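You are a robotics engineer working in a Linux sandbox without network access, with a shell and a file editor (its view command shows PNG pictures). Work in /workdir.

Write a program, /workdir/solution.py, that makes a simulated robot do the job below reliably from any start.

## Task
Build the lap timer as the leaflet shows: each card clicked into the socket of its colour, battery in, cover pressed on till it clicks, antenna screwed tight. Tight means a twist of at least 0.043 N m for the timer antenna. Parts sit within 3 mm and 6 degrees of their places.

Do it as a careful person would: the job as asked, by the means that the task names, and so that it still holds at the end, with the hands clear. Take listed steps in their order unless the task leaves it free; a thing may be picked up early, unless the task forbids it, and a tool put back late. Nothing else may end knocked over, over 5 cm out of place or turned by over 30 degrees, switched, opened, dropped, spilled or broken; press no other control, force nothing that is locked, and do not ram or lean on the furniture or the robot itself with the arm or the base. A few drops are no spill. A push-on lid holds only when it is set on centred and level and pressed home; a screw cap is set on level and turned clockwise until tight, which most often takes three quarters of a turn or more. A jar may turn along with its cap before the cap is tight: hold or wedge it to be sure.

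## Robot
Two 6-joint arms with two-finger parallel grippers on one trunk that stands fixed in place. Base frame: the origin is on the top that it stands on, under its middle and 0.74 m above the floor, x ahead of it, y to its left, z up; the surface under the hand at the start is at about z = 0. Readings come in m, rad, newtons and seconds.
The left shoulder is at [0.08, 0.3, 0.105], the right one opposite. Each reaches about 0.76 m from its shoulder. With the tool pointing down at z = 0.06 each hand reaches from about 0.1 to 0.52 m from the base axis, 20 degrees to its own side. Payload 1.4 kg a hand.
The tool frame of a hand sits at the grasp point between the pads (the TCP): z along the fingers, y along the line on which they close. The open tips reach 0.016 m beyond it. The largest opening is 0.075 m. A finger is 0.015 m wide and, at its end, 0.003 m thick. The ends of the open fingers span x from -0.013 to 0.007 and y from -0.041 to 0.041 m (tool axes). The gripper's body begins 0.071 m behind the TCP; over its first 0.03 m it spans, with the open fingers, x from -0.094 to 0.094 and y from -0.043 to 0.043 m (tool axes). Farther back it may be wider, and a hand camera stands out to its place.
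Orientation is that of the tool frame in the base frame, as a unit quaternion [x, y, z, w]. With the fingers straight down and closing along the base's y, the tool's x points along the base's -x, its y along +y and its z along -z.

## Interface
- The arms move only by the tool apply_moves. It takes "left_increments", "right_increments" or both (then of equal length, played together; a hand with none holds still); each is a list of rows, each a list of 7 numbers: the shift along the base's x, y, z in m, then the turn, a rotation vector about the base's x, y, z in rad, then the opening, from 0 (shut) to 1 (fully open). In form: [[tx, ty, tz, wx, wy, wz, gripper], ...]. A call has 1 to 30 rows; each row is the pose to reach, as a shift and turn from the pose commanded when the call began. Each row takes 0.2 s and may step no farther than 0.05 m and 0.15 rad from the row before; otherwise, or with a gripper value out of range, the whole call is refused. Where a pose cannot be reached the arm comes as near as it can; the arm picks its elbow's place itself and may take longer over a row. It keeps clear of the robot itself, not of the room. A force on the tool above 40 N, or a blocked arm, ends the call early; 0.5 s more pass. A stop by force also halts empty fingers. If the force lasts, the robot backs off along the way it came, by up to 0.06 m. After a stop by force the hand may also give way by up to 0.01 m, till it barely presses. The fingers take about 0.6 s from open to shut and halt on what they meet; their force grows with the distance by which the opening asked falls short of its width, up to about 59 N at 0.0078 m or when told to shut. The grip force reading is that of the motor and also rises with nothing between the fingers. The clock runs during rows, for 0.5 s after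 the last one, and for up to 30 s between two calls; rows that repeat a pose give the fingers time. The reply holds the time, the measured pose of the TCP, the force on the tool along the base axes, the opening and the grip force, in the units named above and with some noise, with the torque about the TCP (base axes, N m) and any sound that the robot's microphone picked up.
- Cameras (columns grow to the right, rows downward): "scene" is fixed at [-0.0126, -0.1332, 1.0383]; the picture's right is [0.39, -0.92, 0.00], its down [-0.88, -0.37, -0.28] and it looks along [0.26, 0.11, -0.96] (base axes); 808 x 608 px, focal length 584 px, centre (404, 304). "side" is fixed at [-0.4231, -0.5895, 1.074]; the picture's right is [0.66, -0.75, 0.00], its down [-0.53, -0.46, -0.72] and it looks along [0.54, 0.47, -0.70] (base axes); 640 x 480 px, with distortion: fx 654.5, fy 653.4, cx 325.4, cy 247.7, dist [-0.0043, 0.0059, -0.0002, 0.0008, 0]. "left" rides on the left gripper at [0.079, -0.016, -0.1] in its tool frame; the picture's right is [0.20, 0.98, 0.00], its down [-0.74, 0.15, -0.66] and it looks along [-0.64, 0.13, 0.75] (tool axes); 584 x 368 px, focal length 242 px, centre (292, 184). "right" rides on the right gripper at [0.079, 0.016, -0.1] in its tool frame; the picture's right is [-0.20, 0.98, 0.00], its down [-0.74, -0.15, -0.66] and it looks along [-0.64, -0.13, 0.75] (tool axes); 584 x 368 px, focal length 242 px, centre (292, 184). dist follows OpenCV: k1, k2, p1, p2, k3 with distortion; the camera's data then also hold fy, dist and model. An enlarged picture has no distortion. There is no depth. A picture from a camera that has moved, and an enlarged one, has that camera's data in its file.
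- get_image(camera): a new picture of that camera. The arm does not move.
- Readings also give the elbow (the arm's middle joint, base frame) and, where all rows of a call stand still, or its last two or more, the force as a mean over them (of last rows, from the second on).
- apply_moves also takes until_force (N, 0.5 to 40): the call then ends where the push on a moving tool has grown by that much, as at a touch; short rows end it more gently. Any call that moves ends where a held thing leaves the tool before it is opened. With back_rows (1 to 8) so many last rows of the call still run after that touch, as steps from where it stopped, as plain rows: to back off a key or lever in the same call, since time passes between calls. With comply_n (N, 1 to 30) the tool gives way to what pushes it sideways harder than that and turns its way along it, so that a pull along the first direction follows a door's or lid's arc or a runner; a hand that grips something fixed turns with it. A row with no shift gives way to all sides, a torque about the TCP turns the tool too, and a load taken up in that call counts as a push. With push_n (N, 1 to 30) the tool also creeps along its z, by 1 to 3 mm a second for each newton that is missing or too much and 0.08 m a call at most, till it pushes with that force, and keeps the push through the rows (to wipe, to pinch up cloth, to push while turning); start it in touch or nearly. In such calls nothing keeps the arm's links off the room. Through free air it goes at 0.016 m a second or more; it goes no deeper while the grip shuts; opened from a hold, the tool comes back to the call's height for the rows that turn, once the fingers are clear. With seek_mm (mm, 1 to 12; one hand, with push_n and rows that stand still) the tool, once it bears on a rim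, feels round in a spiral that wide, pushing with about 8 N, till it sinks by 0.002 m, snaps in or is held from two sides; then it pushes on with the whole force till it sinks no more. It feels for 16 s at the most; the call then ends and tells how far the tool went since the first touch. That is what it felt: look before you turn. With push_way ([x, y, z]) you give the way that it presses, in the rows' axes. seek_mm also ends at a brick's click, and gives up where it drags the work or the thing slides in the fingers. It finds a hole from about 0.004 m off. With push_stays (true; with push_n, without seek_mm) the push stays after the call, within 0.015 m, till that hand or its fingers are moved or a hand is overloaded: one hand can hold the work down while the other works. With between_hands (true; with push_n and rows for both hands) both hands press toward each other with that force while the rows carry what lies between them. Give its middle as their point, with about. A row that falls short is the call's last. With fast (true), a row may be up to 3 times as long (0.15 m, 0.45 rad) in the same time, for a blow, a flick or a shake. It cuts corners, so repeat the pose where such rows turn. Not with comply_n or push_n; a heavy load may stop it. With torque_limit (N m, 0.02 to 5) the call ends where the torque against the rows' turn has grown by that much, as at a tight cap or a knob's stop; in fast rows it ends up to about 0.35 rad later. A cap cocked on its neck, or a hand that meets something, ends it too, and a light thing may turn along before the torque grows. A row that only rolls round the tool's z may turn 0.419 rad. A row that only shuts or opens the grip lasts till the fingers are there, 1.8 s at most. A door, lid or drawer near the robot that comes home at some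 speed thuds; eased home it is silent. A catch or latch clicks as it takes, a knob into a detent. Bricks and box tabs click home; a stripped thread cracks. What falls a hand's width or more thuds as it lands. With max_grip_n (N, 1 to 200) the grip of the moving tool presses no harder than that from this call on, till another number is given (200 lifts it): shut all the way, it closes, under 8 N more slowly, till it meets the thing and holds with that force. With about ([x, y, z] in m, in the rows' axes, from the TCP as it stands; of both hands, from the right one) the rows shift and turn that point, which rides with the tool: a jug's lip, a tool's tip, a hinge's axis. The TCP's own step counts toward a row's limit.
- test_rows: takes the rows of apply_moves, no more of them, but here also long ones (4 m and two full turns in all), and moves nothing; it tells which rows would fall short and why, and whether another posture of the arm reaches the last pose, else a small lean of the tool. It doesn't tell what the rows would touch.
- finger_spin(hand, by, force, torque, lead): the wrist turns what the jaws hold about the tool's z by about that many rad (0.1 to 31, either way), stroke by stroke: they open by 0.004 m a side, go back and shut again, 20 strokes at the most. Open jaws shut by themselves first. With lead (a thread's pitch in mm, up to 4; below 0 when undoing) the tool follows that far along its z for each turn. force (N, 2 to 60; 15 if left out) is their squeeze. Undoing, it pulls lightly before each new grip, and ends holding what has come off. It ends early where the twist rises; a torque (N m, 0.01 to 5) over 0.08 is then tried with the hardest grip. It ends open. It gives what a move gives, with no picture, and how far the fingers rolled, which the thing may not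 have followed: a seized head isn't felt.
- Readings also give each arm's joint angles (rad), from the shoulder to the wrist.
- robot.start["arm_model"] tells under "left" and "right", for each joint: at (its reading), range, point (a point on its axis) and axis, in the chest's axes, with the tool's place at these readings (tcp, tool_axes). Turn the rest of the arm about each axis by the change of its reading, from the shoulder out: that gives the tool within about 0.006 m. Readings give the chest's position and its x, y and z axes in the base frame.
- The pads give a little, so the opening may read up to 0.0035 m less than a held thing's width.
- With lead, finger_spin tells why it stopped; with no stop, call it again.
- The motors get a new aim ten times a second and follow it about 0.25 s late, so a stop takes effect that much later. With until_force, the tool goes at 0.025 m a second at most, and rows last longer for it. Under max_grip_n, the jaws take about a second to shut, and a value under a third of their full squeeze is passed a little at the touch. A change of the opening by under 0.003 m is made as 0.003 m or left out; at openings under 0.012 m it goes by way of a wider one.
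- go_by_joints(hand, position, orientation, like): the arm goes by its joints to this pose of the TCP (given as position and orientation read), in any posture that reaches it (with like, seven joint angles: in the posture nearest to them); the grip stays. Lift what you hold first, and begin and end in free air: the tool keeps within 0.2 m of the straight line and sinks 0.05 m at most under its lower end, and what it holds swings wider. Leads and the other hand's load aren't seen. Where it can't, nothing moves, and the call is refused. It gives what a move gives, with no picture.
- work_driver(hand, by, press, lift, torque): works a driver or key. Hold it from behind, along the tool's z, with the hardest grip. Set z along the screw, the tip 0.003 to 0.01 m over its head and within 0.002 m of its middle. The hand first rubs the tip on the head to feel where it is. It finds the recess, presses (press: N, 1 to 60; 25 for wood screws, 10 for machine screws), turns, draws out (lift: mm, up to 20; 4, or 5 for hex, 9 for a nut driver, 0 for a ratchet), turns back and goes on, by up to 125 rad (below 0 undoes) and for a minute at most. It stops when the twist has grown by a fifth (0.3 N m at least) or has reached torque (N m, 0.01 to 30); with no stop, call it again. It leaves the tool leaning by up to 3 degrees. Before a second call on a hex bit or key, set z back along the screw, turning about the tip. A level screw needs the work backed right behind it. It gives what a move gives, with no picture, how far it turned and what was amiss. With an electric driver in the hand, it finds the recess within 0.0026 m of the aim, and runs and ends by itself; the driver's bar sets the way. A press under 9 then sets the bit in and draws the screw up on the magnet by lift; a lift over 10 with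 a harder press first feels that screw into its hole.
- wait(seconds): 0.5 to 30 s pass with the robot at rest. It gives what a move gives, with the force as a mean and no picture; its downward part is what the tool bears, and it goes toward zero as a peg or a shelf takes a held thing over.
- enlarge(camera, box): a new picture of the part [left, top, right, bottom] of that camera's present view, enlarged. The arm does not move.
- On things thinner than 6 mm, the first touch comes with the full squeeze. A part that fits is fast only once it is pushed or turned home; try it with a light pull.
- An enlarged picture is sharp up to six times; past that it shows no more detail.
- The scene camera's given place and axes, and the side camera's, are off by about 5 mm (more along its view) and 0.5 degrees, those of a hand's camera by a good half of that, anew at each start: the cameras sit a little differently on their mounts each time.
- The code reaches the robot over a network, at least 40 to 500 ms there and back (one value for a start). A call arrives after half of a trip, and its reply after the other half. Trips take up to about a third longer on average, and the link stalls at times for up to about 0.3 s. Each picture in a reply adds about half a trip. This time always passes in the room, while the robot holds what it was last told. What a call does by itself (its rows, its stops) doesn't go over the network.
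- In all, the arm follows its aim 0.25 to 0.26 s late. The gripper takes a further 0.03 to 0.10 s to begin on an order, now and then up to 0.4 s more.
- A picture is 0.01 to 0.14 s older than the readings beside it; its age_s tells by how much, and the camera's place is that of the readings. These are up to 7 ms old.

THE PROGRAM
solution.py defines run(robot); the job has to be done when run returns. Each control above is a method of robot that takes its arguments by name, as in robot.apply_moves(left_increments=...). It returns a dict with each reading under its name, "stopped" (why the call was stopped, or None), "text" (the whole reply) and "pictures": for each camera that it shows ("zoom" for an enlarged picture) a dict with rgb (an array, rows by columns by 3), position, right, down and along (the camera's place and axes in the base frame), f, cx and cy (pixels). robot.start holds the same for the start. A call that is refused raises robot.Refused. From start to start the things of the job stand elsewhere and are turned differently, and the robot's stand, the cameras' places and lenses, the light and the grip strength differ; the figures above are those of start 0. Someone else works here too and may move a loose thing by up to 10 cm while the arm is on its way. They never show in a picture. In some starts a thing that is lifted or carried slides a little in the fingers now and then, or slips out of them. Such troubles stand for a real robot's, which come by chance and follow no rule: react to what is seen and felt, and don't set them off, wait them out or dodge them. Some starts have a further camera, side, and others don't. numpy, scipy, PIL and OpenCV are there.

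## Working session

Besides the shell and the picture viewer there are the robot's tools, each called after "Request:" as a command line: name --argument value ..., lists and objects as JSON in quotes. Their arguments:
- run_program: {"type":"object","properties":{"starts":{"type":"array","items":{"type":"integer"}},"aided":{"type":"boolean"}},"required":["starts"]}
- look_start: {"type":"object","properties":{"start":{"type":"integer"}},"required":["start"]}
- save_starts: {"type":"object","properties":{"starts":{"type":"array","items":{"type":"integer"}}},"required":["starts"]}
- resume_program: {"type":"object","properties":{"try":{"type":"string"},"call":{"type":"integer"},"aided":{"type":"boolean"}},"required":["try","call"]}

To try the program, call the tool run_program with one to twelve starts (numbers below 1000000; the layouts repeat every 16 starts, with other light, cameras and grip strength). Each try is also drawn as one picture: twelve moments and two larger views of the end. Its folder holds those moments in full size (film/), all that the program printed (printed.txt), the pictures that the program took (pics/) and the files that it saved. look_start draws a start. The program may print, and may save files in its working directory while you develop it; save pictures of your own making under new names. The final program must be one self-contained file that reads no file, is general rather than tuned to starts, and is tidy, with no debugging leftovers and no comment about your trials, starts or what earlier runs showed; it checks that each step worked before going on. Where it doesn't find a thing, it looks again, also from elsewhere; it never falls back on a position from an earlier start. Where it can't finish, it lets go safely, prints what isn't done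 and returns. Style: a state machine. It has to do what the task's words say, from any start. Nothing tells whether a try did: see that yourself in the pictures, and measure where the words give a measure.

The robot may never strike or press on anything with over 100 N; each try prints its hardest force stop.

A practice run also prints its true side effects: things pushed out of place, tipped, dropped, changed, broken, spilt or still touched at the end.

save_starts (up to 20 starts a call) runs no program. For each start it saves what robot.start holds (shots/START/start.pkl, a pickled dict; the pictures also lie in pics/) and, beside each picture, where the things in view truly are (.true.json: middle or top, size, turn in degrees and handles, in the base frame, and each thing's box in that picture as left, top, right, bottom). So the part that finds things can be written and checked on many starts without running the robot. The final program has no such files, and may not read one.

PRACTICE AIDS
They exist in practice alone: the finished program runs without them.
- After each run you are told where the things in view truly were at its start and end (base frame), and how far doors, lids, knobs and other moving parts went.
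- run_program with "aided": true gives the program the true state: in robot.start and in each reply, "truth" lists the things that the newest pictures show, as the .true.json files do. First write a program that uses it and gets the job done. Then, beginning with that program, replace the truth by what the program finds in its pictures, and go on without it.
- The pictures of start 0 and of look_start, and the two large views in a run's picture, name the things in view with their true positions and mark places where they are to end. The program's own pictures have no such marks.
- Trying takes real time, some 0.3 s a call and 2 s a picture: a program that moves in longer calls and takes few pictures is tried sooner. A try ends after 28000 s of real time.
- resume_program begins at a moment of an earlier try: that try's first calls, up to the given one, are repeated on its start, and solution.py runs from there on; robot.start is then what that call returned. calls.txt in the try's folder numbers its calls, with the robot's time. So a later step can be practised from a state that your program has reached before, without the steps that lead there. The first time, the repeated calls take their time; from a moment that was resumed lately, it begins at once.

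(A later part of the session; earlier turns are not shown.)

Request:
run_program --starts '[66,82,67,71,79,74,65,69,73,75,77,78]'

```text
start 66: the program ran to its end; ended at 1209 s after 537 calls; force stops 0; side effects: none; picture: runs/038_start66/film.png
truly, at the start (base frame, m): timer battery middle [0.294, 0.026, 0.011], turned 1.0 degrees; red receiver card middle [0.132, -0.012, 0.006], turned 40.0 degrees; yellow receiver card middle [0.24, 0.145, 0.01], turned 0.0 degrees; green receiver card middle [0.268, 0.457, 0.006], turned -44.0 degrees; blue receiver card middle [0.255, 0.203, 0.008], turned -22.0 degrees; white controller card middle [0.377, 0.343, 0.006], turned -65.0 degrees; timer cover middle [0.097, -0.131, 0.019], turned -13.0 degrees; timer antenna middle [0.312, 0.332, 0.045], turned -90.0 degrees; card holder middle [0.312, 0.236, 0.007], turned -90.0 degrees; propeller guard middle [0.225, -0.288, 0.11], turned -90.0 degrees; broken red propeller middle [0.234, -0.282, 0.071], turned -145.0 degrees; thrust rig leaflet middle [0.524, -0.42, 0.133], turned -90.0 degrees; lap timer leaflet middle [0.521, 0.157, 0.133], turned -90.0 degrees; black thumb nut middle [0.225, -0.37, 0.11], turned -90.0 degrees; black thumb nut middle [0.225, -0.206, 0.11], turned -90.0 degrees; scrap tray middle [0.29, -0.61, 0.015], turned -90.0 degrees
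truly, at the end (base frame, m): timer battery middle [0.195, 0.166, 0.024], turned -91.0 degrees; red receiver card middle [0.195, 0.308, 0.032], turned -90.0 degrees; yellow receiver card middle [0.195, 0.282, 0.032], turned -90.0 degrees; green receiver card middle [0.195, 0.256, 0.032], turned -90.0 degrees; blue receiver card middle [0.195, 0.23, 0.032], turned -90.0 degrees; white controller card middle [0.195, 0.204, 0.032], turned -90.0 degrees; timer cover middle [0.195, 0.232, 0.037], turned -90.0 degrees; timer antenna middle [0.195, 0.351, 0.063], turned -116.0 degrees; black thumb nut middle [0.225, -0.37, 0.11], turned -90.0 degrees; propeller guard middle [0.225, -0.288, 0.11], turned -90.0 degrees; broken red propeller middle [0.234, -0.282, 0.071], turned -145.0 degrees; green test propeller middle [0.172, -0.595, 0.023], turned -90.0 degrees; black thumb nut middle [0.225, -0.206, 0.11], turned -90.0 degrees; propeller peg middle [0.172, -0.595, 0.013], turned -90.0 degrees; scrap tray middle [0.29, -0.61, 0.015], turned -90.0 degrees; card holder middle [0.312, 0.236, 0.007], turned -90.0 degrees
NO SIDE
Trying again, as there is no free way for the right hand.
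The lap timer is built.

start 82: the program ran to its end; ended at 1243 s after 602 calls; force stops 0; side effects: none; picture: runs/038_start82/film.png
truly, at the start (base frame, m): timer battery middle [0.294, 0.026, 0.011], turned 1.0 degrees; red receiver card middle [0.132, -0.012, 0.006], turned 40.0 degrees; yellow receiver card middle [0.24, 0.145, 0.01], turned 0.0 degrees; green receiver card middle [0.268, 0.457, 0.006], turned -44.0 degrees; blue receiver card middle [0.255, 0.203, 0.008], turned -22.0 degrees; white controller card middle [0.377, 0.343, 0.006], turned -65.0 degrees; timer cover middle [0.097, -0.131, 0.019], turned -13.0 degrees; timer antenna middle [0.312, 0.332, 0.045], turned -90.0 degrees; card holder middle [0.312, 0.236, 0.007], turned -90.0 degrees; propeller guard middle [0.225, -0.288, 0.11], turned -90.0 degrees; spinner nut middle [0.225, -0.288, 0.086], turned -90.0 degrees; broken red propeller middle [0.234, -0.282, 0.071], turned -145.0 degrees; thrust rig leaflet middle [0.524, -0.42, 0.133], turned -90.0 degrees; lap timer leaflet middle [0.521, 0.157, 0.133], turned -90.0 degrees; black thumb nut middle [0.225, -0.37, 0.11], turned -90.0 degrees; black thumb nut middle [0.225, -0.206, 0.11], turned -90.0 degrees
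truly, at the end (base frame, m): timer battery middle [0.195, 0.165, 0.024], turned -90.0 degrees; red receiver card middle [0.195, 0.308, 0.032], turned 90.0 degrees; yellow receiver card middle [0.195, 0.282, 0.032], turned -90.0 degrees; green receiver card middle [0.195, 0.256, 0.032], turned -90.0 degrees; blue receiver card middle [0.195, 0.23, 0.032], turned -90.0 degrees; white controller card middle [0.195, 0.204, 0.032], turned -90.0 degrees; timer cover middle [0.195, 0.232, 0.037], turned 90.0 degrees; timer antenna middle [0.195, 0.351, 0.063], turned 163.0 degrees; black thumb nut middle [0.225, -0.37, 0.11], turned -90.0 degrees; propeller guard middle [0.225, -0.288, 0.11], turned -90.0 degrees; spinner nut middle [0.225, -0.288, 0.086], turned -90.0 degrees; broken red propeller middle [0.234, -0.282, 0.071], turned -145.0 degrees; green test propeller middle [0.172, -0.595, 0.023], turned -90.0 degrees; black thumb nut middle [0.225, -0.206, 0.11], turned -90.0 degrees; propeller peg middle [0.172, -0.595, 0.013], turned -90.0 degrees; scrap tray middle [0.29, -0.61, 0.015], turned -90.0 degrees
Trying again, as the red card did not go home.
Trying again, as the red card did not go home.
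Trying again, as the red card did not go home.
Trying again, as there is no free way for the right hand.
The lap timer is built.

start 67: the program ran to its end; ended at 1131 s after 543 calls; force stops 0; side effects: none; picture: runs/038_start67/film.png
truly, at the start (base frame, m): timer battery middle [0.143, -0.039, 0.011], turned 80.0 degrees; red receiver card middle [0.354, 0.147, 0.006], turned 87.0 degrees; yellow receiver card middle [0.254, 0.461, 0.006], turned 6.0 degrees; green receiver card middle [0.344, 0.224, 0.012], turned 3.0 degrees; blue receiver card middle [0.044, 0.17, 0.006], turned 171.0 degrees; white controller card middle [0.381, 0.486, 0.006], turned 156.0 degrees; timer cover middle [0.322, 0.076, 0.019], turned -6.0 degrees; timer antenna middle [0.372, 0.397, 0.045], turned -89.0 degrees; card holder middle [0.374, 0.301, 0.007], turned -89.0 degrees; black thumb nut middle [0.275, -0.32, 0.11], turned -90.0 degrees; propeller guard middle [0.275, -0.238, 0.111], turned -90.0 degrees; broken red propeller middle [0.284, -0.232, 0.071], turned -145.0 degrees; black thumb nut middle [0.275, -0.156, 0.11], turned -90.0 degrees; thrust rig leaflet middle [0.574, -0.37, 0.133], turned -90.0 degrees; lap timer leaflet middle [0.574, 0.2, 0.133], turned -90.0 degrees; scrap tray middle [0.34, -0.56, 0.015], turned -90.0 degrees
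truly, at the end (base frame, m): timer battery middle [0.245, 0.216, 0.024], turned 90.0 degrees; red receiver card middle [0.245, 0.358, 0.032], turned -90.0 degrees; yellow receiver card middle [0.245, 0.332, 0.032], turned -90.0 degrees; green receiver card middle [0.245, 0.306, 0.032], turned 90.0 degrees; blue receiver card middle [0.245, 0.28, 0.032], turned -91.0 degrees; white controller card middle [0.245, 0.254, 0.032], turned -91.0 degrees; timer cover middle [0.245, 0.282, 0.037], turned -90.0 degrees; timer antenna middle [0.245, 0.401, 0.063], turned 165.0 degrees; black thumb nut middle [0.275, -0.32, 0.11], turned -90.0 degrees; green test propeller middle [0.222, -0.545, 0.023], turned -90.0 degrees; propeller peg middle [0.222, -0.545, 0.013], turned -90.0 degrees; propeller guard middle [0.275, -0.238, 0.111], turned -90.0 degrees; broken red propeller middle [0.284, -0.232, 0.071], turned -145.0 degrees; scrap tray middle [0.34, -0.56, 0.015], turned -90.0 degrees; black thumb nut middle [0.275, -0.156, 0.11], turned -90.0 degrees; card holder middle [0.373, 0.3, 0.007], turned -89.0 degrees
NO SIDE
The lap timer is built.

start 71: the program ran to its end; ended at 1135 s after 507 calls; force stops 0; side effects: none; picture: runs/038_start71/film.png
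truly, at the start (base frame, m): timer battery middle [0.114, 0.003, 0.011], turned 45.0 degrees; red receiver card middle [0.271, -0.011, 0.006], turned -53.0 degrees; yellow receiver card middle [0.427, 0.144, 0.006], turned -67.0 degrees; green receiver card middle [0.191, 0.308, 0.008], turned 169.0 degrees; blue receiver card middle [0.398, -0.007, 0.006], turned -65.0 degrees; white controller card middle [0.394, 0.057, 0.006], turned 178.0 degrees; timer cover middle [0.238, 0.095, 0.019], turned -7.0 degrees; timer antenna middle [0.344, 0.393, 0.045], turned -72.0 degrees; card holder middle [0.374, 0.301, 0.007], turned -72.0 degrees; black thumb nut middle [0.275, -0.32, 0.11], turned -90.0 degrees; propeller guard middle [0.275, -0.238, 0.111], turned -90.0 degrees; broken red propeller middle [0.284, -0.232, 0.071], turned -145.0 degrees; black thumb nut middle [0.275, -0.156, 0.11], turned -90.0 degrees; thrust rig leaflet middle [0.574, -0.37, 0.133], turned -90.0 degrees; lap timer leaflet middle [0.572, 0.158, 0.133], turned -93.0 degrees; scrap tray middle [0.34, -0.56, 0.015], turned -90.0 degrees
truly, at the end (base frame, m): timer battery middle [0.245, 0.215, 0.024], turned -91.0 degrees; red receiver card middle [0.245, 0.358, 0.032], turned -90.0 degrees; yellow receiver card middle [0.245, 0.331, 0.032], turned -91.0 degrees; green receiver card middle [0.245, 0.306, 0.032], turned -90.0 degrees; blue receiver card middle [0.245, 0.28, 0.032], turned -90.0 degrees; white controller card middle [0.245, 0.254, 0.032], turned -90.0 degrees; timer cover middle [0.245, 0.282, 0.037], turned -90.0 degrees; timer antenna middle [0.245, 0.401, 0.063], turned -41.0 degrees; black thumb nut middle [0.275, -0.32, 0.11], turned -90.0 degrees; green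 test propeller middle [0.222, -0.545, 0.023], turned -90.0 degrees; propeller guard middle [0.275, -0.238, 0.111], turned -90.0 degrees; broken red propeller middle [0.284, -0.232, 0.071], turned -145.0 degrees; scrap tray middle [0.34, -0.56, 0.015], turned -90.0 degrees; card holder middle [0.374, 0.301, 0.007], turned -72.0 degrees; black thumb nut middle [0.275, -0.156, 0.11], turned -90.0 degrees; thrust rig leaflet middle [0.574, -0.37, 0.133], turned -90.0 degrees
The lap timer is built.

start 79: the program ran to its end; ended at 1100 s after 516 calls; force stops 0; side effects: none; picture: runs/038_start79/film.png
truly, at the start (base frame, m): timer battery middle [0.354, 0.024, 0.011], turned -36.0 degrees; red receiver card middle [0.428, 0.123, 0.006], turned 94.0 degrees; yellow receiver card middle [0.438, 0.206, 0.006], turned 116.0 degrees; green receiver card middle [0.151, 0.193, 0.006], turned -155.0 degrees; blue receiver card middle [0.353, 0.442, 0.006], turned -144.0 degrees; white controller card middle [0.273, 0.11, 0.006], turned -72.0 degrees; timer cover middle [0.128, -0.006, 0.019], turned 85.0 degrees; timer antenna middle [0.336, 0.362, 0.045], turned -94.0 degrees; black thumb nut middle [0.275, -0.32, 0.11], turned -90.0 degrees; card holder middle [0.33, 0.266, 0.007], turned -94.0 degrees; propeller guard middle [0.275, -0.238, 0.111], turned -90.0 degrees; broken red propeller middle [0.284, -0.232, 0.071], turned -145.0 degrees; black thumb nut middle [0.275, -0.156, 0.11], turned -90.0 degrees; thrust rig leaflet middle [0.574, -0.37, 0.133], turned -90.0 degrees; lap timer leaflet middle [0.584, 0.167, 0.133], turned -90.0 degrees; scrap tray middle [0.34, -0.56, 0.015], turned -90.0 degrees
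truly, at the end (base frame, m): timer battery middle [0.245, 0.216, 0.024], turned -91.0 degrees; red receiver card middle [0.245, 0.358, 0.032], turned -90.0 degrees; yellow receiver card middle [0.245, 0.332, 0.032], turned -91.0 degrees; green receiver card middle [0.244, 0.306, 0.032], turned -90.0 degrees; blue receiver card middle [0.245, 0.28, 0.032], turned -90.0 degrees; white controller card middle [0.245, 0.255, 0.032], turned -90.0 degrees; timer cover middle [0.245, 0.282, 0.037], turned 90.0 degrees; timer antenna middle [0.245, 0.401, 0.063], turned 157.0 degrees; black thumb nut middle [0.275, -0.32, 0.11], turned -90.0 degrees; green test propeller middle [0.222, -0.545, 0.023], turned -90.0 degrees; propeller guard middle [0.275, -0.238, 0.111], turned -90.0 degrees; propeller peg middle [0.222, -0.545, 0.013], turned -90.0 degrees; broken red propeller middle [0.284, -0.232, 0.071], turned -145.0 degrees; scrap tray middle [0.34, -0.56, 0.015], turned -90.0 degrees; black thumb nut middle [0.275, -0.156, 0.11], turned -90.0 degrees; card holder middle [0.33, 0.266, 0.007], turned -94.0 degrees
The lap timer is built.

start 74: the program ran to its end; ended at 1208 s after 552 calls; force stops 0; side effects: none; picture: runs/038_start74/film.png
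truly, at the start (base frame, m): timer battery middle [0.152, -0.071, 0.011], turned 101.0 degrees; red receiver card middle [0.339, 0.298, 0.006], turned 87.0 degrees; yellow receiver card middle [0.24, -0.061, 0.006], turned -49.0 degrees; green receiver card middle [0.183, 0.344, 0.006], turned -102.0 degrees; blue receiver card middle [0.355, -0.041, 0.006], turned -133.0 degrees; white controller card middle [0.275, 0.163, 0.008], turned 172.0 degrees; timer cover middle [0.306, -0.184, 0.019], turned 12.0 degrees; timer antenna middle [0.325, 0.231, 0.045], turned -98.0 degrees; black thumb nut middle [0.225, -0.306, 0.11], turned -90.0 degrees; propeller guard middle [0.225, -0.388, 0.111], turned -90.0 degrees; broken red propeller middle [0.234, -0.382, 0.071], turned -145.0 degrees; spinner nut middle [0.225, -0.388, 0.086], turned -90.0 degrees; card holder middle [0.312, 0.136, 0.007], turned -98.0 degrees; black thumb nut middle [0.225, -0.47, 0.11], turned -90.0 degrees; thrust rig leaflet middle [0.524, -0.52, 0.133], turned -90.0 degrees; lap timer leaflet middle [0.532, 0.053, 0.133], turned -91.0 degrees
truly, at the end (base frame, m): timer battery middle [0.195, 0.066, 0.024], turned 90.0 degrees; red receiver card middle [0.195, 0.208, 0.032], turned -91.0 degrees; yellow receiver card middle [0.195, 0.182, 0.032], turned -90.0 degrees; green receiver card middle [0.195, 0.156, 0.032], turned -90.0 degrees; blue receiver card middle [0.195, 0.13, 0.032], turned -90.0 degrees; white controller card middle [0.195, 0.104, 0.032], turned 90.0 degrees; timer cover middle [0.195, 0.132, 0.037], turned -90.0 degrees; timer antenna middle [0.195, 0.251, 0.063], turned -90.0 degrees; black thumb nut middle [0.225, -0.47, 0.11], turned -90.0 degrees; propeller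 guard middle [0.225, -0.388, 0.111], turned -90.0 degrees; spinner nut middle [0.225, -0.388, 0.086], turned -90.0 degrees; broken red propeller middle [0.234, -0.382, 0.071], turned -145.0 degrees; black thumb nut middle [0.225, -0.306, 0.11], turned -90.0 degrees; green test propeller middle [0.172, -0.695, 0.023], turned -90.0 degrees; propeller peg middle [0.172, -0.695, 0.013], turned -90.0 degrees; scrap tray middle [0.29, -0.71, 0.015], turned -90.0 degrees
NO SIDE
Trying again, as the white card slipped from the left hand.
The lap timer is built.

start 65: the program ran to its end; ended at 1031 s after 412 calls; force stops 0; side effects: none; picture: runs/038_start65/film.png
truly, at the start (base frame, m): timer battery middle [0.118, -0.034, 0.011], turned -147.0 degrees; red receiver card middle [0.261, -0.032, 0.006], turned -121.0 degrees; yellow receiver card middle [0.261, 0.324, 0.006], turned -47.0 degrees; green receiver card middle [0.392, -0.07, 0.006], turned 77.0 degrees; blue receiver card middle [0.244, -0.094, 0.006], turned 176.0 degrees; white controller card middle [0.247, 0.063, 0.009], turned 0.0 degrees; timer cover middle [0.355, -0.215, 0.019], turned 78.0 degrees; timer antenna middle [0.325, 0.235, 0.045], turned -94.0 degrees; black thumb nut middle [0.225, -0.306, 0.11], turned -90.0 degrees; propeller guard middle [0.225, -0.388, 0.111], turned -90.0 degrees; broken red propeller middle [0.234, -0.382, 0.071], turned -145.0 degrees; spinner nut middle [0.225, -0.388, 0.086], turned -90.0 degrees; card holder middle [0.319, 0.139, 0.007], turned -94.0 degrees; black thumb nut middle [0.225, -0.47, 0.11], turned -90.0 degrees; thrust rig leaflet middle [0.524, -0.52, 0.133], turned -90.0 degrees; lap timer leaflet middle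 [0.524, 0.05, 0.133], turned -90.0 degrees
truly, at the end (base frame, m): timer battery middle [0.195, 0.066, 0.024], turned 90.0 degrees; red receiver card middle [0.261, -0.032, 0.006], turned -121.0 degrees; yellow receiver card middle [0.261, 0.324, 0.006], turned -47.0 degrees; green receiver card middle [0.392, -0.07, 0.006], turned 77.0 degrees; blue receiver card middle [0.244, -0.094, 0.006], turned -4.0 degrees; white controller card middle [0.247, 0.063, 0.009], turned 0.0 degrees; timer cover middle [0.195, 0.132, 0.037], turned 90.0 degrees; timer antenna middle [0.195, 0.251, 0.063], turned -127.0 degrees; black thumb nut middle [0.225, -0.47, 0.11], turned -90.0 degrees; propeller guard middle [0.225, -0.388, 0.111], turned -90.0 degrees; spinner nut middle [0.225, -0.388, 0.086], turned -90.0 degrees; broken red propeller middle [0.234, -0.382, 0.071], turned -145.0 degrees; black thumb nut middle [0.225, -0.306, 0.11], turned -90.0 degrees; green test propeller middle [0.172, -0.695, 0.023], turned -90.0 degrees; propeller peg middle [0.172, -0.695, 0.013], turned -90.0 degrees; thrust rig leaflet middle [0.524, -0.52, 0.133], turned -90.0 degrees
FORCED 65
NO SIDE
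Trying again, as the battery slipped from the left hand.
Trying again, as the cover slipped from the right hand.
Trying again, as there is no steady view of the antenna.
Trying again, as the antenna did not go over its stud.
Trying again, as the antenna slipped from the left hand.
Trying again, as the left hand is blocked.
Trying again, as the antenna is not seen in the hand.
Trying again, as the antenna is not seen in the hand.
The lap timer is built.

start 69: the program ran to its end; ended at 640 s after 252 calls; force stops 0; side effects: none; picture: runs/038_start69/film.png
truly, at the start (base frame, m): timer battery middle [0.026, -0.106, 0.011], turned -39.0 degrees; red receiver card middle [0.271, 0.001, 0.006], turned -128.0 degrees; yellow receiver card middle [0.383, 0.092, 0.006], turned 80.0 degrees; green receiver card middle [0.238, 0.303, 0.006], turned -106.0 degrees; blue receiver card middle [0.269, 0.13, 0.008], turned -174.0 degrees; white controller card middle [0.341, -0.033, 0.006], turned 67.0 degrees; timer cover middle [0.214, -0.136, 0.019], turned 129.0 degrees; timer antenna middle [0.296, 0.227, 0.045], turned -84.0 degrees; black thumb nut middle [0.225, -0.306, 0.11], turned -90.0 degrees; propeller guard middle [0.225, -0.388, 0.111], turned -90.0 degrees; broken red propeller middle [0.234, -0.382, 0.071], turned -145.0 degrees; spinner nut middle [0.225, -0.388, 0.086], turned -90.0 degrees; card holder middle [0.306, 0.131, 0.007], turned -84.0 degrees; black thumb nut middle [0.225, -0.47, 0.11], turned -90.0 degrees; thrust rig leaflet middle [0.524, -0.52, 0.133], turned -90.0 degrees; lap timer leaflet middle [0.524, 0.05, 0.133], turned -90.0 degrees
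truly, at the end (base frame, m): timer battery middle [0.195, 0.066, 0.024], turned 89.0 degrees; red receiver card middle [0.271, 0.001, 0.006], turned -128.0 degrees; yellow receiver card middle [0.383, 0.092, 0.006], turned 80.0 degrees; green receiver card middle [0.238, 0.303, 0.006], turned -106.0 degrees; blue receiver card middle [0.269, 0.13, 0.008], turned -175.0 degrees; white controller card middle [0.341, -0.033, 0.006], turned 67.0 degrees; timer cover middle [0.195, 0.132, 0.037], turned 90.0 degrees; timer antenna middle [0.195, 0.251, 0.063], turned -69.0 degrees; black thumb nut middle [0.225, -0.47, 0.11], turned -90.0 degrees; propeller guard middle [0.225, -0.388, 0.111], turned -90.0 degrees; spinner nut middle [0.225, -0.388, 0.086], turned -90.0 degrees; broken red propeller middle [0.234, -0.382, 0.071], turned -145.0 degrees; black thumb nut middle [0.225, -0.306, 0.11], turned -90.0 degrees; green test propeller middle [0.172, -0.695, 0.023], turned -90.0 degrees; propeller peg middle [0.172, -0.695, 0.013], turned -90.0 degrees; thrust rig leaflet middle [0.524, -0.52, 0.133], turned -90.0 degrees
FORCED 69
Trying again, as the battery slipped from the right hand.
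The lap timer is built.

start 73: the program ran to its end; ended at 710 s after 298 calls; force stops 0; side effects: none; picture: runs/038_start73/film.png
truly, at the start (base frame, m): timer battery middle [0.309, -0.232, 0.011], turned 170.0 degrees; red receiver card middle [0.374, 0.144, 0.006], turned -20.0 degrees; yellow receiver card middle [0.259, -0.075, 0.006], turned 114.0 degrees; green receiver card middle [0.334, -0.093, 0.006], turned -4.0 degrees; blue receiver card middle [0.315, 0.011, 0.006], turned 159.0 degrees; white controller card middle [0.178, 0.004, 0.01], turned -90.0 degrees; timer cover middle [0.298, -0.158, 0.019], turned 0.0 degrees; timer antenna middle [0.303, 0.261, 0.045], turned -89.0 degrees; black thumb nut middle [0.225, -0.306, 0.11], turned -90.0 degrees; propeller guard middle [0.225, -0.388, 0.111], turned -90.0 degrees; broken red propeller middle [0.234, -0.382, 0.071], turned -145.0 degrees; card holder middle [0.305, 0.165, 0.007], turned -89.0 degrees; thrust rig leaflet middle [0.524, -0.52, 0.133], turned -90.0 degrees; lap timer leaflet middle [0.53, 0.057, 0.133], turned -90.0 degrees; scrap tray middle [0.29, -0.71, 0.015], turned -90.0 degrees
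truly, at the end (base frame, m): red receiver card middle [0.374, 0.144, 0.006], turned -20.0 degrees; yellow receiver card middle [0.259, -0.075, 0.006], turned 114.0 degrees; green receiver card middle [0.334, -0.093, 0.006], turned -4.0 degrees; blue receiver card middle [0.315, 0.011, 0.006], turned 159.0 degrees; white controller card middle [0.178, 0.004, 0.01], turned -90.0 degrees; timer cover middle [0.195, 0.132, 0.037], turned 90.0 degrees; timer antenna middle [0.195, 0.251, 0.063], turned 179.0 degrees; black thumb nut middle [0.225, -0.47, 0.11], turned -90.0 degrees; propeller guard middle [0.225, -0.388, 0.111], turned -90.0 degrees; broken red propeller middle [0.234, -0.382, 0.071], turned -145.0 degrees; black thumb nut middle [0.225, -0.306, 0.11], turned -90.0 degrees; green test propeller middle [0.172, -0.695, 0.023], turned -90.0 degrees; propeller peg middle [0.172, -0.695, 0.013], turned -90.0 degrees; scrap tray middle [0.29, -0.71, 0.015], turned -90.0 degrees; card holder middle [0.303, 0.165, 0.007], turned -89.0 degrees; thrust rig leaflet middle [0.524, -0.52, 0.133], turned -90.0 degrees
FORCED 73
NO SIDE
Trying again, as the battery slipped from the right hand.
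Trying again, as the antenna slipped from the left hand.
The lap timer is built.

start 75: the program ran to its end; ended at 631 s after 269 calls; force stops 0; side effects: none; picture: runs/038_start75/film.png
truly, at the start (base frame, m): timer battery middle [0.136, -0.029, 0.011], turned -123.0 degrees; red receiver card middle [0.299, 0.337, 0.006], turned 173.0 degrees; yellow receiver card middle [0.391, 0.299, 0.006], turned 81.0 degrees; green receiver card middle [0.323, -0.066, 0.006], turned -90.0 degrees; blue receiver card middle [0.259, 0.275, 0.006], turned -109.0 degrees; white controller card middle [0.393, 0.023, 0.006], turned -3.0 degrees; timer cover middle [0.161, -0.133, 0.019], turned -18.0 degrees; timer antenna middle [0.312, 0.232, 0.045], turned -90.0 degrees; black thumb nut middle [0.225, -0.306, 0.11], turned -90.0 degrees; propeller guard middle [0.225, -0.388, 0.111], turned -90.0 degrees; broken red propeller middle [0.234, -0.382, 0.071], turned -145.0 degrees; spinner nut middle [0.225, -0.388, 0.086], turned -90.0 degrees; card holder middle [0.312, 0.136, 0.007], turned -90.0 degrees; black thumb nut middle [0.225, -0.47, 0.11], turned -90.0 degrees; thrust rig leaflet middle [0.524, -0.52, 0.133], turned -90.0 degrees; lap timer leaflet middle [0.524, 0.05, 0.133], turned -90.0 degrees
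truly, at the end (base frame, m): timer battery middle [0.195, 0.065, 0.024], turned -90.0 degrees; red receiver card middle [0.299, 0.337, 0.006], turned 173.0 degrees; yellow receiver card middle [0.391, 0.299, 0.006], turned 81.0 degrees; green receiver card middle [0.323, -0.066, 0.006], turned -90.0 degrees; blue receiver card middle [0.259, 0.275, 0.006], turned -109.0 degrees; white controller card middle [0.393, 0.023, 0.006], turned -3.0 degrees; timer cover middle [0.195, 0.132, 0.037], turned 90.0 degrees; timer antenna middle [0.195, 0.251, 0.063], turned -80.0 degrees; black thumb nut middle [0.225, -0.47, 0.11], turned -90.0 degrees; propeller guard middle [0.225, -0.388, 0.111], turned -90.0 degrees; spinner nut middle [0.225, -0.388, 0.086], turned -90.0 degrees; broken red propeller middle [0.234, -0.382, 0.071], turned -145.0 degrees; black thumb nut middle [0.225, -0.306, 0.11], turned -90.0 degrees; green test propeller middle [0.172, -0.695, 0.023], turned -90.0 degrees; propeller peg middle [0.172, -0.695, 0.013], turned -90.0 degrees; thrust rig leaflet middle [0.524, -0.52, 0.133], turned -90.0 degrees
FORCED 75
Trying again, as the battery slipped from the left hand.
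Trying again, as the cover slipped from the left hand.
Trying again, as the antenna slipped from the left hand.
The lap timer is built.

start 77: the program ran to its end; ended at 626 s after 260 calls; force stops 0; side effects: none; picture: runs/038_start77/film.png
truly, at the start (base frame, m): timer battery middle [0.45, -0.06, 0.011], turned -178.0 degrees; red receiver card middle [0.455, 0.138, 0.006], turned 38.0 degrees; yellow receiver card middle [0.381, -0.025, 0.006], turned 103.0 degrees; green receiver card middle [0.445, 0.267, 0.006], turned -5.0 degrees; blue receiver card middle [0.156, -0.055, 0.006], turned -57.0 degrees; white controller card middle [0.385, 0.063, 0.006], turned 71.0 degrees; timer cover middle [0.386, -0.2, 0.019], turned -35.0 degrees; timer antenna middle [0.375, 0.356, 0.045], turned -90.0 degrees; black thumb nut middle [0.325, -0.306, 0.11], turned -90.0 degrees; card holder middle [0.375, 0.26, 0.007], turned -90.0 degrees; propeller guard middle [0.325, -0.388, 0.111], turned -90.0 degrees; spinner nut middle [0.325, -0.388, 0.086], turned -90.0 degrees; broken red propeller middle [0.334, -0.382, 0.071], turned -145.0 degrees; black thumb nut middle [0.325, -0.47, 0.11], turned -90.0 degrees; lap timer leaflet middle [0.622, 0.118, 0.133], turned -86.0 degrees; thrust rig leaflet middle [0.624, -0.52, 0.133], turned -90.0 degrees
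truly, at the end (base frame, m): timer battery middle [0.295, 0.065, 0.024], turned 90.0 degrees; red receiver card middle [0.455, 0.138, 0.006], turned 38.0 degrees; yellow receiver card middle [0.381, -0.025, 0.006], turned 103.0 degrees; green receiver card middle [0.445, 0.267, 0.006], turned -5.0 degrees; blue receiver card middle [0.156, -0.055, 0.006], turned -57.0 degrees; white controller card middle [0.385, 0.063, 0.006], turned 71.0 degrees; timer cover middle [0.295, 0.132, 0.037], turned -90.0 degrees; timer antenna middle [0.295, 0.251, 0.063], turned 1.0 degrees; black thumb nut middle [0.325, -0.47, 0.11], turned -90.0 degrees; propeller guard middle [0.325, -0.388, 0.111], turned -90.0 degrees; spinner nut middle [0.325, -0.388, 0.086], turned -90.0 degrees; broken red propeller middle [0.334, -0.382, 0.071], turned -145.0 degrees; black thumb nut middle [0.325, -0.306, 0.11], turned -90.0 degrees; green test propeller middle [0.272, -0.695, 0.023], turned -90.0 degrees; propeller peg middle [0.272, -0.695, 0.013], turned -90.0 degrees; card holder middle [0.375, 0.259, 0.007], turned -90.0 degrees
FORCED 77
Trying again, as the battery slipped from the right hand.
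The lap timer is built.

start 78: the program ran to its end; ended at 732 s after 299 calls; force stops 0; side effects: none; picture: runs/038_start78/film.png
truly, at the start (base frame, m): timer battery middle [0.374, 0.066, 0.011], turned 164.0 degrees; red receiver card middle [0.268, 0.412, 0.006], turned 55.0 degrees; yellow receiver card middle [0.384, 0.18, 0.008], turned -174.0 degrees; green receiver card middle [0.447, 0.035, 0.006], turned -28.0 degrees; blue receiver card middle [0.328, 0.459, 0.006], turned -73.0 degrees; white controller card middle [0.28, 0.025, 0.006], turned -13.0 degrees; timer cover middle [0.47, -0.157, 0.019], turned -94.0 degrees; timer antenna middle [0.442, 0.332, 0.045], turned -96.0 degrees; propeller guard middle [0.325, -0.288, 0.111], turned -90.0 degrees; broken red propeller middle [0.334, -0.282, 0.071], turned -145.0 degrees; black thumb nut middle [0.325, -0.37, 0.11], turned -90.0 degrees; black thumb nut middle [0.325, -0.206, 0.11], turned -90.0 degrees; card holder middle [0.432, 0.237, 0.007], turned -96.0 degrees; thrust rig leaflet middle [0.624, -0.42, 0.133], turned -90.0 degrees; lap timer leaflet middle [0.634, 0.15, 0.133], turned -91.0 degrees; scrap tray middle [0.39, -0.61, 0.015], turned -90.0 degrees
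truly, at the end (base frame, m): timer battery middle [0.296, 0.165, 0.024], turned 90.0 degrees; red receiver card middle [0.268, 0.412, 0.006], turned 55.0 degrees; yellow receiver card middle [0.384, 0.18, 0.008], turned -174.0 degrees; green receiver card middle [0.447, 0.035, 0.006], turned -28.0 degrees; blue receiver card middle [0.328, 0.459, 0.006], turned -73.0 degrees; white controller card middle [0.28, 0.025, 0.006], turned -13.0 degrees; timer cover middle [0.295, 0.232, 0.037], turned 90.0 degrees; timer antenna middle [0.295, 0.351, 0.063], turned 140.0 degrees; black thumb nut middle [0.325, -0.37, 0.11], turned -90.0 degrees; propeller guard middle [0.325, -0.288, 0.111], turned -90.0 degrees; broken red propeller middle [0.334, -0.282, 0.071], turned -145.0 degrees; green test propeller middle [0.272, -0.595, 0.023], turned -90.0 degrees; propeller peg middle [0.272, -0.595, 0.013], turned -90.0 degrees; black thumb nut middle [0.325, -0.206, 0.11], turned -90.0 degrees; scrap tray middle [0.39, -0.61, 0.015], turned -90.0 degrees; card holder middle [0.432, 0.237, 0.007], turned -96.0 degrees
FORCED 78
NO SIDE
Trying again, as the battery slipped from the left hand.
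Trying again, as the cover slipped from the right hand.
Trying again, as the antenna slipped from the left hand.
The lap timer is built.
```

```bash
cd /workdir; grep -v "fit#" runs/038_start82/log.txt | sed -n 1,110p | cut -c1-220
```

```text
SURVEY  call=0 t=0 real=1
  rig 0.38 things [('stand', [0, 0, 0, 0]), ('fence', None), ('thrust rig', [240, -289, 100, 0]), ('timer', [210, 241, 2, -90]), ('holder', [327, 236, 0, 90]), ('red card', [145, -14, 5, 40]), ('yellow card', [255, 141, 
CALIBRATE  call=22 t=6 real=89
  offsets [(array([-0.4,  0.2, -0.1,  1.7, -0. , -0.8]), array([22.1,  0.4, -6.7,  0.5, -0.5, -0.2])), (array([-0.5,  0.8,  0.5, -1.9, -2. ,  1.5]), array([11.3, -5.1, -1.1, -0.1, -0.8,  0.1]))] timer [209.8 241.2   2.  
CHOOSE  call=55 t=84 real=181
APPROACH red card call=57 t=89 real=186
    grip right 0.044 -> 0.0439 0.0
    grip plan right score 7.5 direct True open 0.044 tilt 12 [ 0.151 -0.01   0.018] [-0.7 -0.6  0.2] None
FIND red card call=61 t=96 real=196
APPROACH red card call=64 t=102 real=206
    grip plan right score 9.9 direct True open 0.044 tilt 0 [ 0.227 -0.046  0.017] [-0.8 -0.6 -0. ] None
    grip plan right score 9.9 direct True open 0.044 tilt 0 [ 0.227 -0.046  0.018] [-0.8 -0.6 -0. ] None
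GRASP red card call=68 t=108 real=218
    grip right 0 -> 0.0292 27.1
HAND_OVER red card call=76 t=118 real=228
    grip left 0 -> 0.0101 54.8
    grip right 0.046 -> 0.0461 0.1
ALIGN red card call=89 t=138 real=259
INSERT red card call=99 t=158 real=290
   down [-4.7 -0.8 -0.1 -0.2 -0.  -0.1] [1.7, -0.5, 6.3]
PRESS red card call=100 t=159 real=292
    note left 160.2 ["left hand out of reach, approached as far as the arm can: row 2 (row 2: the arm would meet the robot's body; short by 0.0 m and 0.0 rad)"] None
   pushed 20 [-3.2  0.5  0.  -0.  -0.1  0.2] [3.5, -0.8, 13.3]
    note left 160.9 ["left hand out of reach, approached as far as the arm can: row 1 (row 1: the arm would meet the robot's body; short by 0.0 m and 0.0 rad)"] None
   pushed 30 [-3.2  0.7  0.2 -0.  -0.1  0.3] [3.9, -0.1, 14.7]
   eased [-4.3 -0.4  0.  -0.  -0.1 -0.1] [0.8, 0.3, -0.2]
  !! Trouble('the red card did not go home')
RECOVER red card call=104 t=164 real=297
ALIGN red card call=105 t=165 real=300
INSERT red card call=115 t=181 real=324
   down [-4.1 -0.6 -0.1 -0.1 -0.1 -0.1] [1.9, 0.0, 5.4]
PRESS red card call=116 t=183 real=326
    note left 183.9 ["left hand out of reach, approached as far as the arm can: row 2 (row 2: the arm would meet the robot's body; short by 0.0 m and 0.0 rad)"] None
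   pushed 20 [-3.2  0.3  0.2 -0.1 -0.1  0.1] [3.3, -0.5, 12.0]
    note left 184.7 ["left hand out of reach, approached as far as the arm can: row 1 (row 1: the arm would meet the robot's body; short by 0.0 m and 0.0 rad)"] None
   pushed 30 [-3.1  0.4  0.5 -0.1 -0.1  0.1] [3.4, 1.2, 13.4]
   eased [-4.3 -0.8  0.4  0.  -0.1 -0.2] [-0.2, -0.1, -0.2]
  !! Trouble('the red card did not go home')
RECOVER red card call=120 t=187 real=334
ALIGN red card call=121 t=189 real=335
INSERT red card call=127 t=194 real=349
   down [-4.9 -1.3  0.7  0.1 -0.2 -0.3] [0.8, 0.3, 5.2]
PRESS red card call=128 t=196 real=351
    note left 197.1 ["left hand out of reach, approached as far as the arm can: row 2 (row 2: the arm would meet the robot's body; short by 0.0 m and 0.0 rad)"] None
   pushed 20 [-3.4  0.   0.8  0.1 -0.2  0. ] [4.5, -0.5, 12.3]
    note left 197.9 ["left hand out of reach, approached as far as the arm can: row 1 (row 1: the arm would meet the robot's body; short by 0.0 m and 0.0 rad)"] None
   pushed 30 [-3.3  0.1  0.6  0.1 -0.1  0. ] [3.3, 1.2, 14.8]
   eased [-4.6 -0.9  1.   0.1 -0.2 -0.2] [-1.3, -0.3, 0.3]
  !! Trouble('the red card did not go home')
RECOVER red card call=132 t=200 real=359
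LAY_DOWN red card call=133 t=202 real=361
    grip left 0.025 -> 0.0252 0.0
FIND red card call=139 t=219 real=385
APPROACH red card call=142 t=223 real=393
    grip plan right score 9.9 direct True open 0.044 tilt 0 [0.216 0.    0.018] [-1.  0. -0.] None
    grip plan right score 9.9 direct True open 0.044 tilt 0 [0.216 0.    0.017] [-1.  0. -0.] None
GRASP red card call=146 t=229 real=400
    grip right 0 -> 0.0292 26.2
HAND_OVER red card call=152 t=237 real=411
    grip left 0 -> 0.0101 54.6
    grip right 0.046 -> 0.0464 0.1
ALIGN red card call=164 t=255 real=442
INSERT red card call=175 t=275 real=476
   down [-4.3 -0.1 -0.  -0.1  0.  -0.1] [1.4, 0.3, 6.1]
PRESS red card call=176 t=276 real=478
    note left 277.3 ["left hand out of reach, approached as far as the arm can: row 2 (row 2: the arm would meet the robot's body; short by 0.0 m and 0.0 rad)", 'heard: snap'] None
   pushed 20 [ 0.5 -0.2  0.2 -0.1  0.  -0.1] [1.1, 0.1, 9.7]
   eased [-0.3 -0.9 -0.2 -0.1 -0.1 -0.3] [0.3, 0.0, -0.8]
    grip left 0.019 -> 0.0191 0.1
CHECK red card call=181 t=283 real=486
   check 0.5782608695652174 [ 0.4 -0.7 -0.   0.2 -0.4  0.3]
CHOOSE red card call=183 t=283 real=491
APPROACH yellow card call=186 t=293 real=502
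    grip plan left score 3.2 direct False open 0.048 tilt 28 [0.262 0.145 0.023] [-0.9  0.   0.5] None
    grip plan left score 2.9 direct False open 0.048 tilt 27 [0.261 0.145 0.023] [-0.9  0.   0.4] None
GRASP yellow card call=190 t=297 real=510
    grip left 0 -> 0.0338 26.8
LAY_DOWN yellow card call=195 t=305 real=518
    grip left 0.0484 -> 0.049 0.1
APPROACH yellow card call=201 t=314 real=530
    test 16 right hand would fall short: row 10, 11, 12, 13, 14, 15, 16 (row 10: the arm would meet the other arm; short by 0.046 m and 0.122 rad; no clear posture reaches the last pose from here; it does with the tool t
    grip plan right score 9.9 direct True open 0.044 tilt 0 [0.227 0.041 0.017] [-0.5 -0.8 -0. ] None
    grip plan right score 9.9 direct True open 0.044 tilt 0 [0.227 0.041 0.017] [-0.5 -0.8 -0. ] None
GRASP yellow card call=206 t=322 real=542
    grip right 0 -> 0.0292 25.8
HAND_OVER yellow card call=212 t=331 real=551
    grip left 0 -> 0.0101 54.6
    grip right 0.046 -> 0.0461 0.0
ALIGN yellow card call=225 t=351 real=581
INSERT yellow card call=234 t=369 real=609
   down [-4.6 -0.7 -0.2  0.   0.1 -0.3] [1.0, 0.0, 7.0]
PRESS yellow card call=235 t=371 real=613
    note left 373.2 ['heard: snap'] None
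   pushed 20 [ 2.1  1.2  0.2  0.  -0.  -0. ] [4.0, -0.3, 19.8]
   eased [ 0.3  0.  -0.2  0.1  0.1 -0.4] [0.0, 0.0, 0.7]
    grip left 0.019 -> 0.0191 0.0
CHECK yellow card call=240 t=379 real=625
   check 0.5350877192982456 [ 0.3 -0.2 -0.1  0.3  0.2 -0.1]
CHOOSE yellow card call=242 t=379 real=630
APPROACH green card call=245 t=389 real=639
    grip plan left score 5.9 direct False open 0.044 tilt 0 [0.281 0.459 0.018] [ 0.7 -0.7 -0. ] None
    grip plan left score 5.9 direct False open 0.044 tilt 0 [0.281 0.459 0.017] [ 0.7 -0.7 -0. ] None
GRASP green card call=249 t=393 real=646
    grip left 0 -> 0.0292 25.9
LAY_DOWN green card call=254 t=400 real=654
    grip left 0.044 -> 0.0443 0.2
APPROACH green card call=260 t=413 real=673
    test 18 right hand would fall short: row 12, 13, 14, 15, 16, 17, 18 (row 12: the arm would meet the other arm; short by 0.056 m and 0.07 rad; no clear posture reaches the last pose from here)
    grip plan right score 9.9 direct True open 0.044 tilt 0 [0.111 0.105 0.017] [-1.  0. -0.] None
    grip plan right score 9.9 direct True open 0.044 tilt 0 [0.111 0.105 0.017] [-1.  0. -0.] None
```

```bash
cd /workdir; grep -v "fit#" runs/038_start73/log.txt | cut -c1-200 | sed -n 1,100p; for r in runs/038_*; do tail -1 $r/log.txt; done
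```

```text
NO SIDE
SURVEY  call=0 t=0 real=2
  rig 0.45 things [('stand', [0, 0, 0, 0]), ('fence', None), ('thrust rig', [214, -382, 100, 0]), ('timer', [184, 146, 2, -90]), ('holder', [293, 170, 0, 91]), ('red card', [358, 150, 6, -20]), ('yell
CALIBRATE  call=43 t=53 real=199
  offsets [(array([-0.5, -0. , -0.3,  1.6,  0.3, -3.1]), array([-5.3, -0.3, -5.3,  0.2, -0.3,  0.2])), (array([-0.3,  0.7, -1.9, -4.1, -2.1,  1.4]), array([-33. ,  -1.7,  -4.2,  -0.3,  -0.5,  -0.4]))]
CHOOSE  call=75 t=126 real=287
APPROACH battery call=77 t=131 real=292
    grip right 0.038 -> 0.0381 0.0
    grip plan right score 6.0 direct False open 0.038 tilt 0 [ 0.3   -0.226  0.027] [-1.   0.2 -0. ] None
    grip plan right score 6.0 direct False open 0.038 tilt 0 [ 0.3   -0.226  0.027] [-1.   0.2 -0. ] None
GRASP battery call=82 t=135 real=301
    grip right 0 -> 0.0231 31.4
LAY_DOWN battery call=89 t=146 real=311
  FORCED DROP battery LAY_DOWN [158. -83.  26.]
  !! Trouble('the battery slipped from the right hand')
RECOVER battery call=94 t=157 real=325
    grip right 0.016 -> 0.0161 0.0
FIND battery call=95 t=159 real=326
APPROACH battery call=98 t=162 real=333
    grip left 0.038 -> 0.0381 0.0
    grip plan left score 10.0 direct True open 0.038 tilt 0 [ 0.158 -0.083  0.027] [-0.9 -0.4 -0. ] None
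    grip plan left score 10.0 direct True open 0.038 tilt 0 [ 0.158 -0.083  0.027] [-0.9 -0.4 -0. ] None
GRASP battery call=103 t=170 real=342
    grip left 0 -> 0.0231 31.4
ALIGN battery call=109 t=179 real=351
TUCK battery call=129 t=204 real=393
   tucked [ 2.   0.4  0.7 -0.6  0.4 -0.3] [0.3, -1.6, -0.6]
   down [ 1.5  1.   0.4  0.  -0.3  0.3] [1.6, -2.0, 0.6]
PRESS battery call=138 t=222 real=417
   pushed 12 [ 1.5  1.  -0.9  0.6 -1.   0.4] [-0.3, -3.0, 12.6]
   eased [ 1.2  1.2  0.1  0.5 -1.1  0.4] [-0.6, -0.1, 0.5]
    grip left 0.032 -> 0.0322 0.0
CHECK battery call=143 t=230 real=429
   check 0.8441558441558441 [-0.7  0.6 -0.1  0.   0.5  0.1]
CHOOSE battery call=145 t=230 real=432
APPROACH cover call=149 t=243 real=445
    test 17 left hand would fall short: row 12, 13, 14, 15, 16, 17 (row 12: joint 4 at its end (1 is at the shoulder); short by 0.046 m and 3.613 rad; another posture of the arm reaches the last pose)
    grip plan left score 9.5 direct True open 0.068 tilt 12 [ 0.284 -0.153  0.032] [ 1.  -0.   0.2] None
    grip plan left score 9.4 direct True open 0.068 tilt 12 [ 0.284 -0.153  0.032] [1.  0.  0.2] None
GRASP cover call=154 t=252 real=456
    grip left 0 -> 0.0536 42.1
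ALIGN cover call=160 t=260 real=466
  FORCED DROP cover ALIGN [183. 136.  55.]
TUCK cover call=177 t=286 real=516
   tucked [-1.4  0.5  7.3 -0.4  0.9  0.3] [-3.4, -0.1, 5.8]
   down [-1.6  0.7  6.  -0.1  0.5  0.2] [-2.7, -2.9, 10.0]
PRESS cover call=181 t=294 real=528
   pushed 22 [  1.9  -2.  -24.5  -0.3  -0.8  -0.3] [-0.6, -2.6, 12.0]
   eased [  3.3  -1.3 -22.8  -0.1  -1.1  -0.3] [0.1, -0.9, 0.6]
    grip left 0.062 -> 0.0619 0.0
CHECK cover call=186 t=303 real=539
   check 0.7532467532467533 [-3.2  0.6  2.1  0.2 -0.  -0.4]
APPROACH cover call=189 t=303 real=543
    grip plan left score 10.0 direct True open 0.068 tilt 0 [0.183 0.132 0.052] [ 0.  1. -0.] None
    grip plan left score 10.0 direct True open 0.068 tilt 0 [0.183 0.132 0.052] [-0.  1. -0.] None
GRASP cover call=194 t=309 real=550
    grip left 0 -> 0.0536 42.2
ALIGN cover call=200 t=318 real=561
TUCK cover call=209 t=324 real=575
   tucked [-0.4 -1.8  0.8 -0.2  0.7  0.2] [-0.6, 0.4, 0.2]
   down [-1.2 -1.   0.7  0.1  0.2  0. ] [-0.3, 0.7, 0.4]
PRESS cover call=213 t=332 real=589
    note left 334.6 ['heard: snap'] None
   pushed 22 [-2.2 -0.9 -1.8 -0.2  0.4  0. ] [1.4, -0.6, 22.3]
   eased [-1.7 -0.9 -0.7 -0.2  0.3  0. ] [0.3, 0.7, 0.1]
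    grip left 0.062 -> 0.0623 0.0
CHECK cover call=218 t=340 real=603
   check 0.0 [0. 0. 0. 0. 0. 0.]
CHOOSE cover call=220 t=340 real=605
APPROACH antenna call=222 t=346 real=611
    grip left 0.030600000000000002 -> 0.0304 0.1
    grip plan left score 10.0 direct True open 0.031 tilt 0 [0.293 0.267 0.081] [-0.1 -1.  -0. ] None
    grip plan left score 10.0 direct True open 0.031 tilt 4 [0.294 0.264 0.081] [-0.2 -1.  -0.1] None
GRASP antenna call=227 t=352 real=625
    grip left 0 -> 0.0157 21.4
  FORCED DROP antenna GRASP [292. 266.  66.]
  !! Trouble('the antenna slipped from the left hand')
RECOVER antenna call=234 t=367 real=638
    grip left 0.016 -> 0.0161 0.1
FIND antenna call=235 t=368 real=639
APPROACH antenna call=239 t=371 real=662
    grip plan left score 10.0 direct True open 0.031 tilt 0 [0.292 0.268 0.081] [ 0.2 -1.  -0. ] None
    grip plan left score 9.8 direct True open 0.031 tilt 4 [0.293 0.265 0.081] [ 0.3 -1.  -0.1] None
GRASP antenna call=243 t=386 real=674
    grip left 0 -> 0.0157 21.0
ALIGN antenna call=249 t=397 real=684
SET_ON antenna call=260 t=409 real=705
   pushed [-0.3 -0.9  2.7  0.4 -0.2  0.2] [0.2, -0.3, 4.4]
SCREW antenna call=262 t=412 real=710
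    note left 480.9 ['fingers rolled: 3.194', 'strokes: 4'] None
   spun [   0.7    1.1   -3.1    0.1    2.9 -145.2] [0.5, -0.6, 0.6] [0.02, 0.02, 0.01] 0.0749
    grip left 0.04 -> 0.0395 0.1
    note left 520.5 ['fingers rolled: 4.503', 'strokes: 3'] None
   spun [ -4.5   1.    2.6   0.1   1.4 -75.4] [0.2, 0.9, 0.2] [0.01, 0.03, 0.07] 0.0458
    grip left 0.04 -> 0.0388 0.0
    note left 566.2 ['fingers rolled: 4.503', 'strokes: 3'] None
   spun [ -5.8   1.6   2.5  -0.1   1.7 -76.5] [0.3, 0.3, 0.3] [0.01, 0.01, 0.01] 0.0749
    grip left 0.04 -> 0.0399 0.0
    note left 595.4 ['fingers rolled: 4.503', 'strokes: 3'] None
   spun [ -2.2   0.3   1.7   0.1   1.3 -75.5] [-0.1, -0.2, 0.5] [-0.01, 0.06, 0.0] 0.0255
end real 1416
end real 1527
end real 1384
end real 820
end real 1470
end real 981
end real 1537
end real 837
end real 820
end real 906
end real 1427
end real 1681
```

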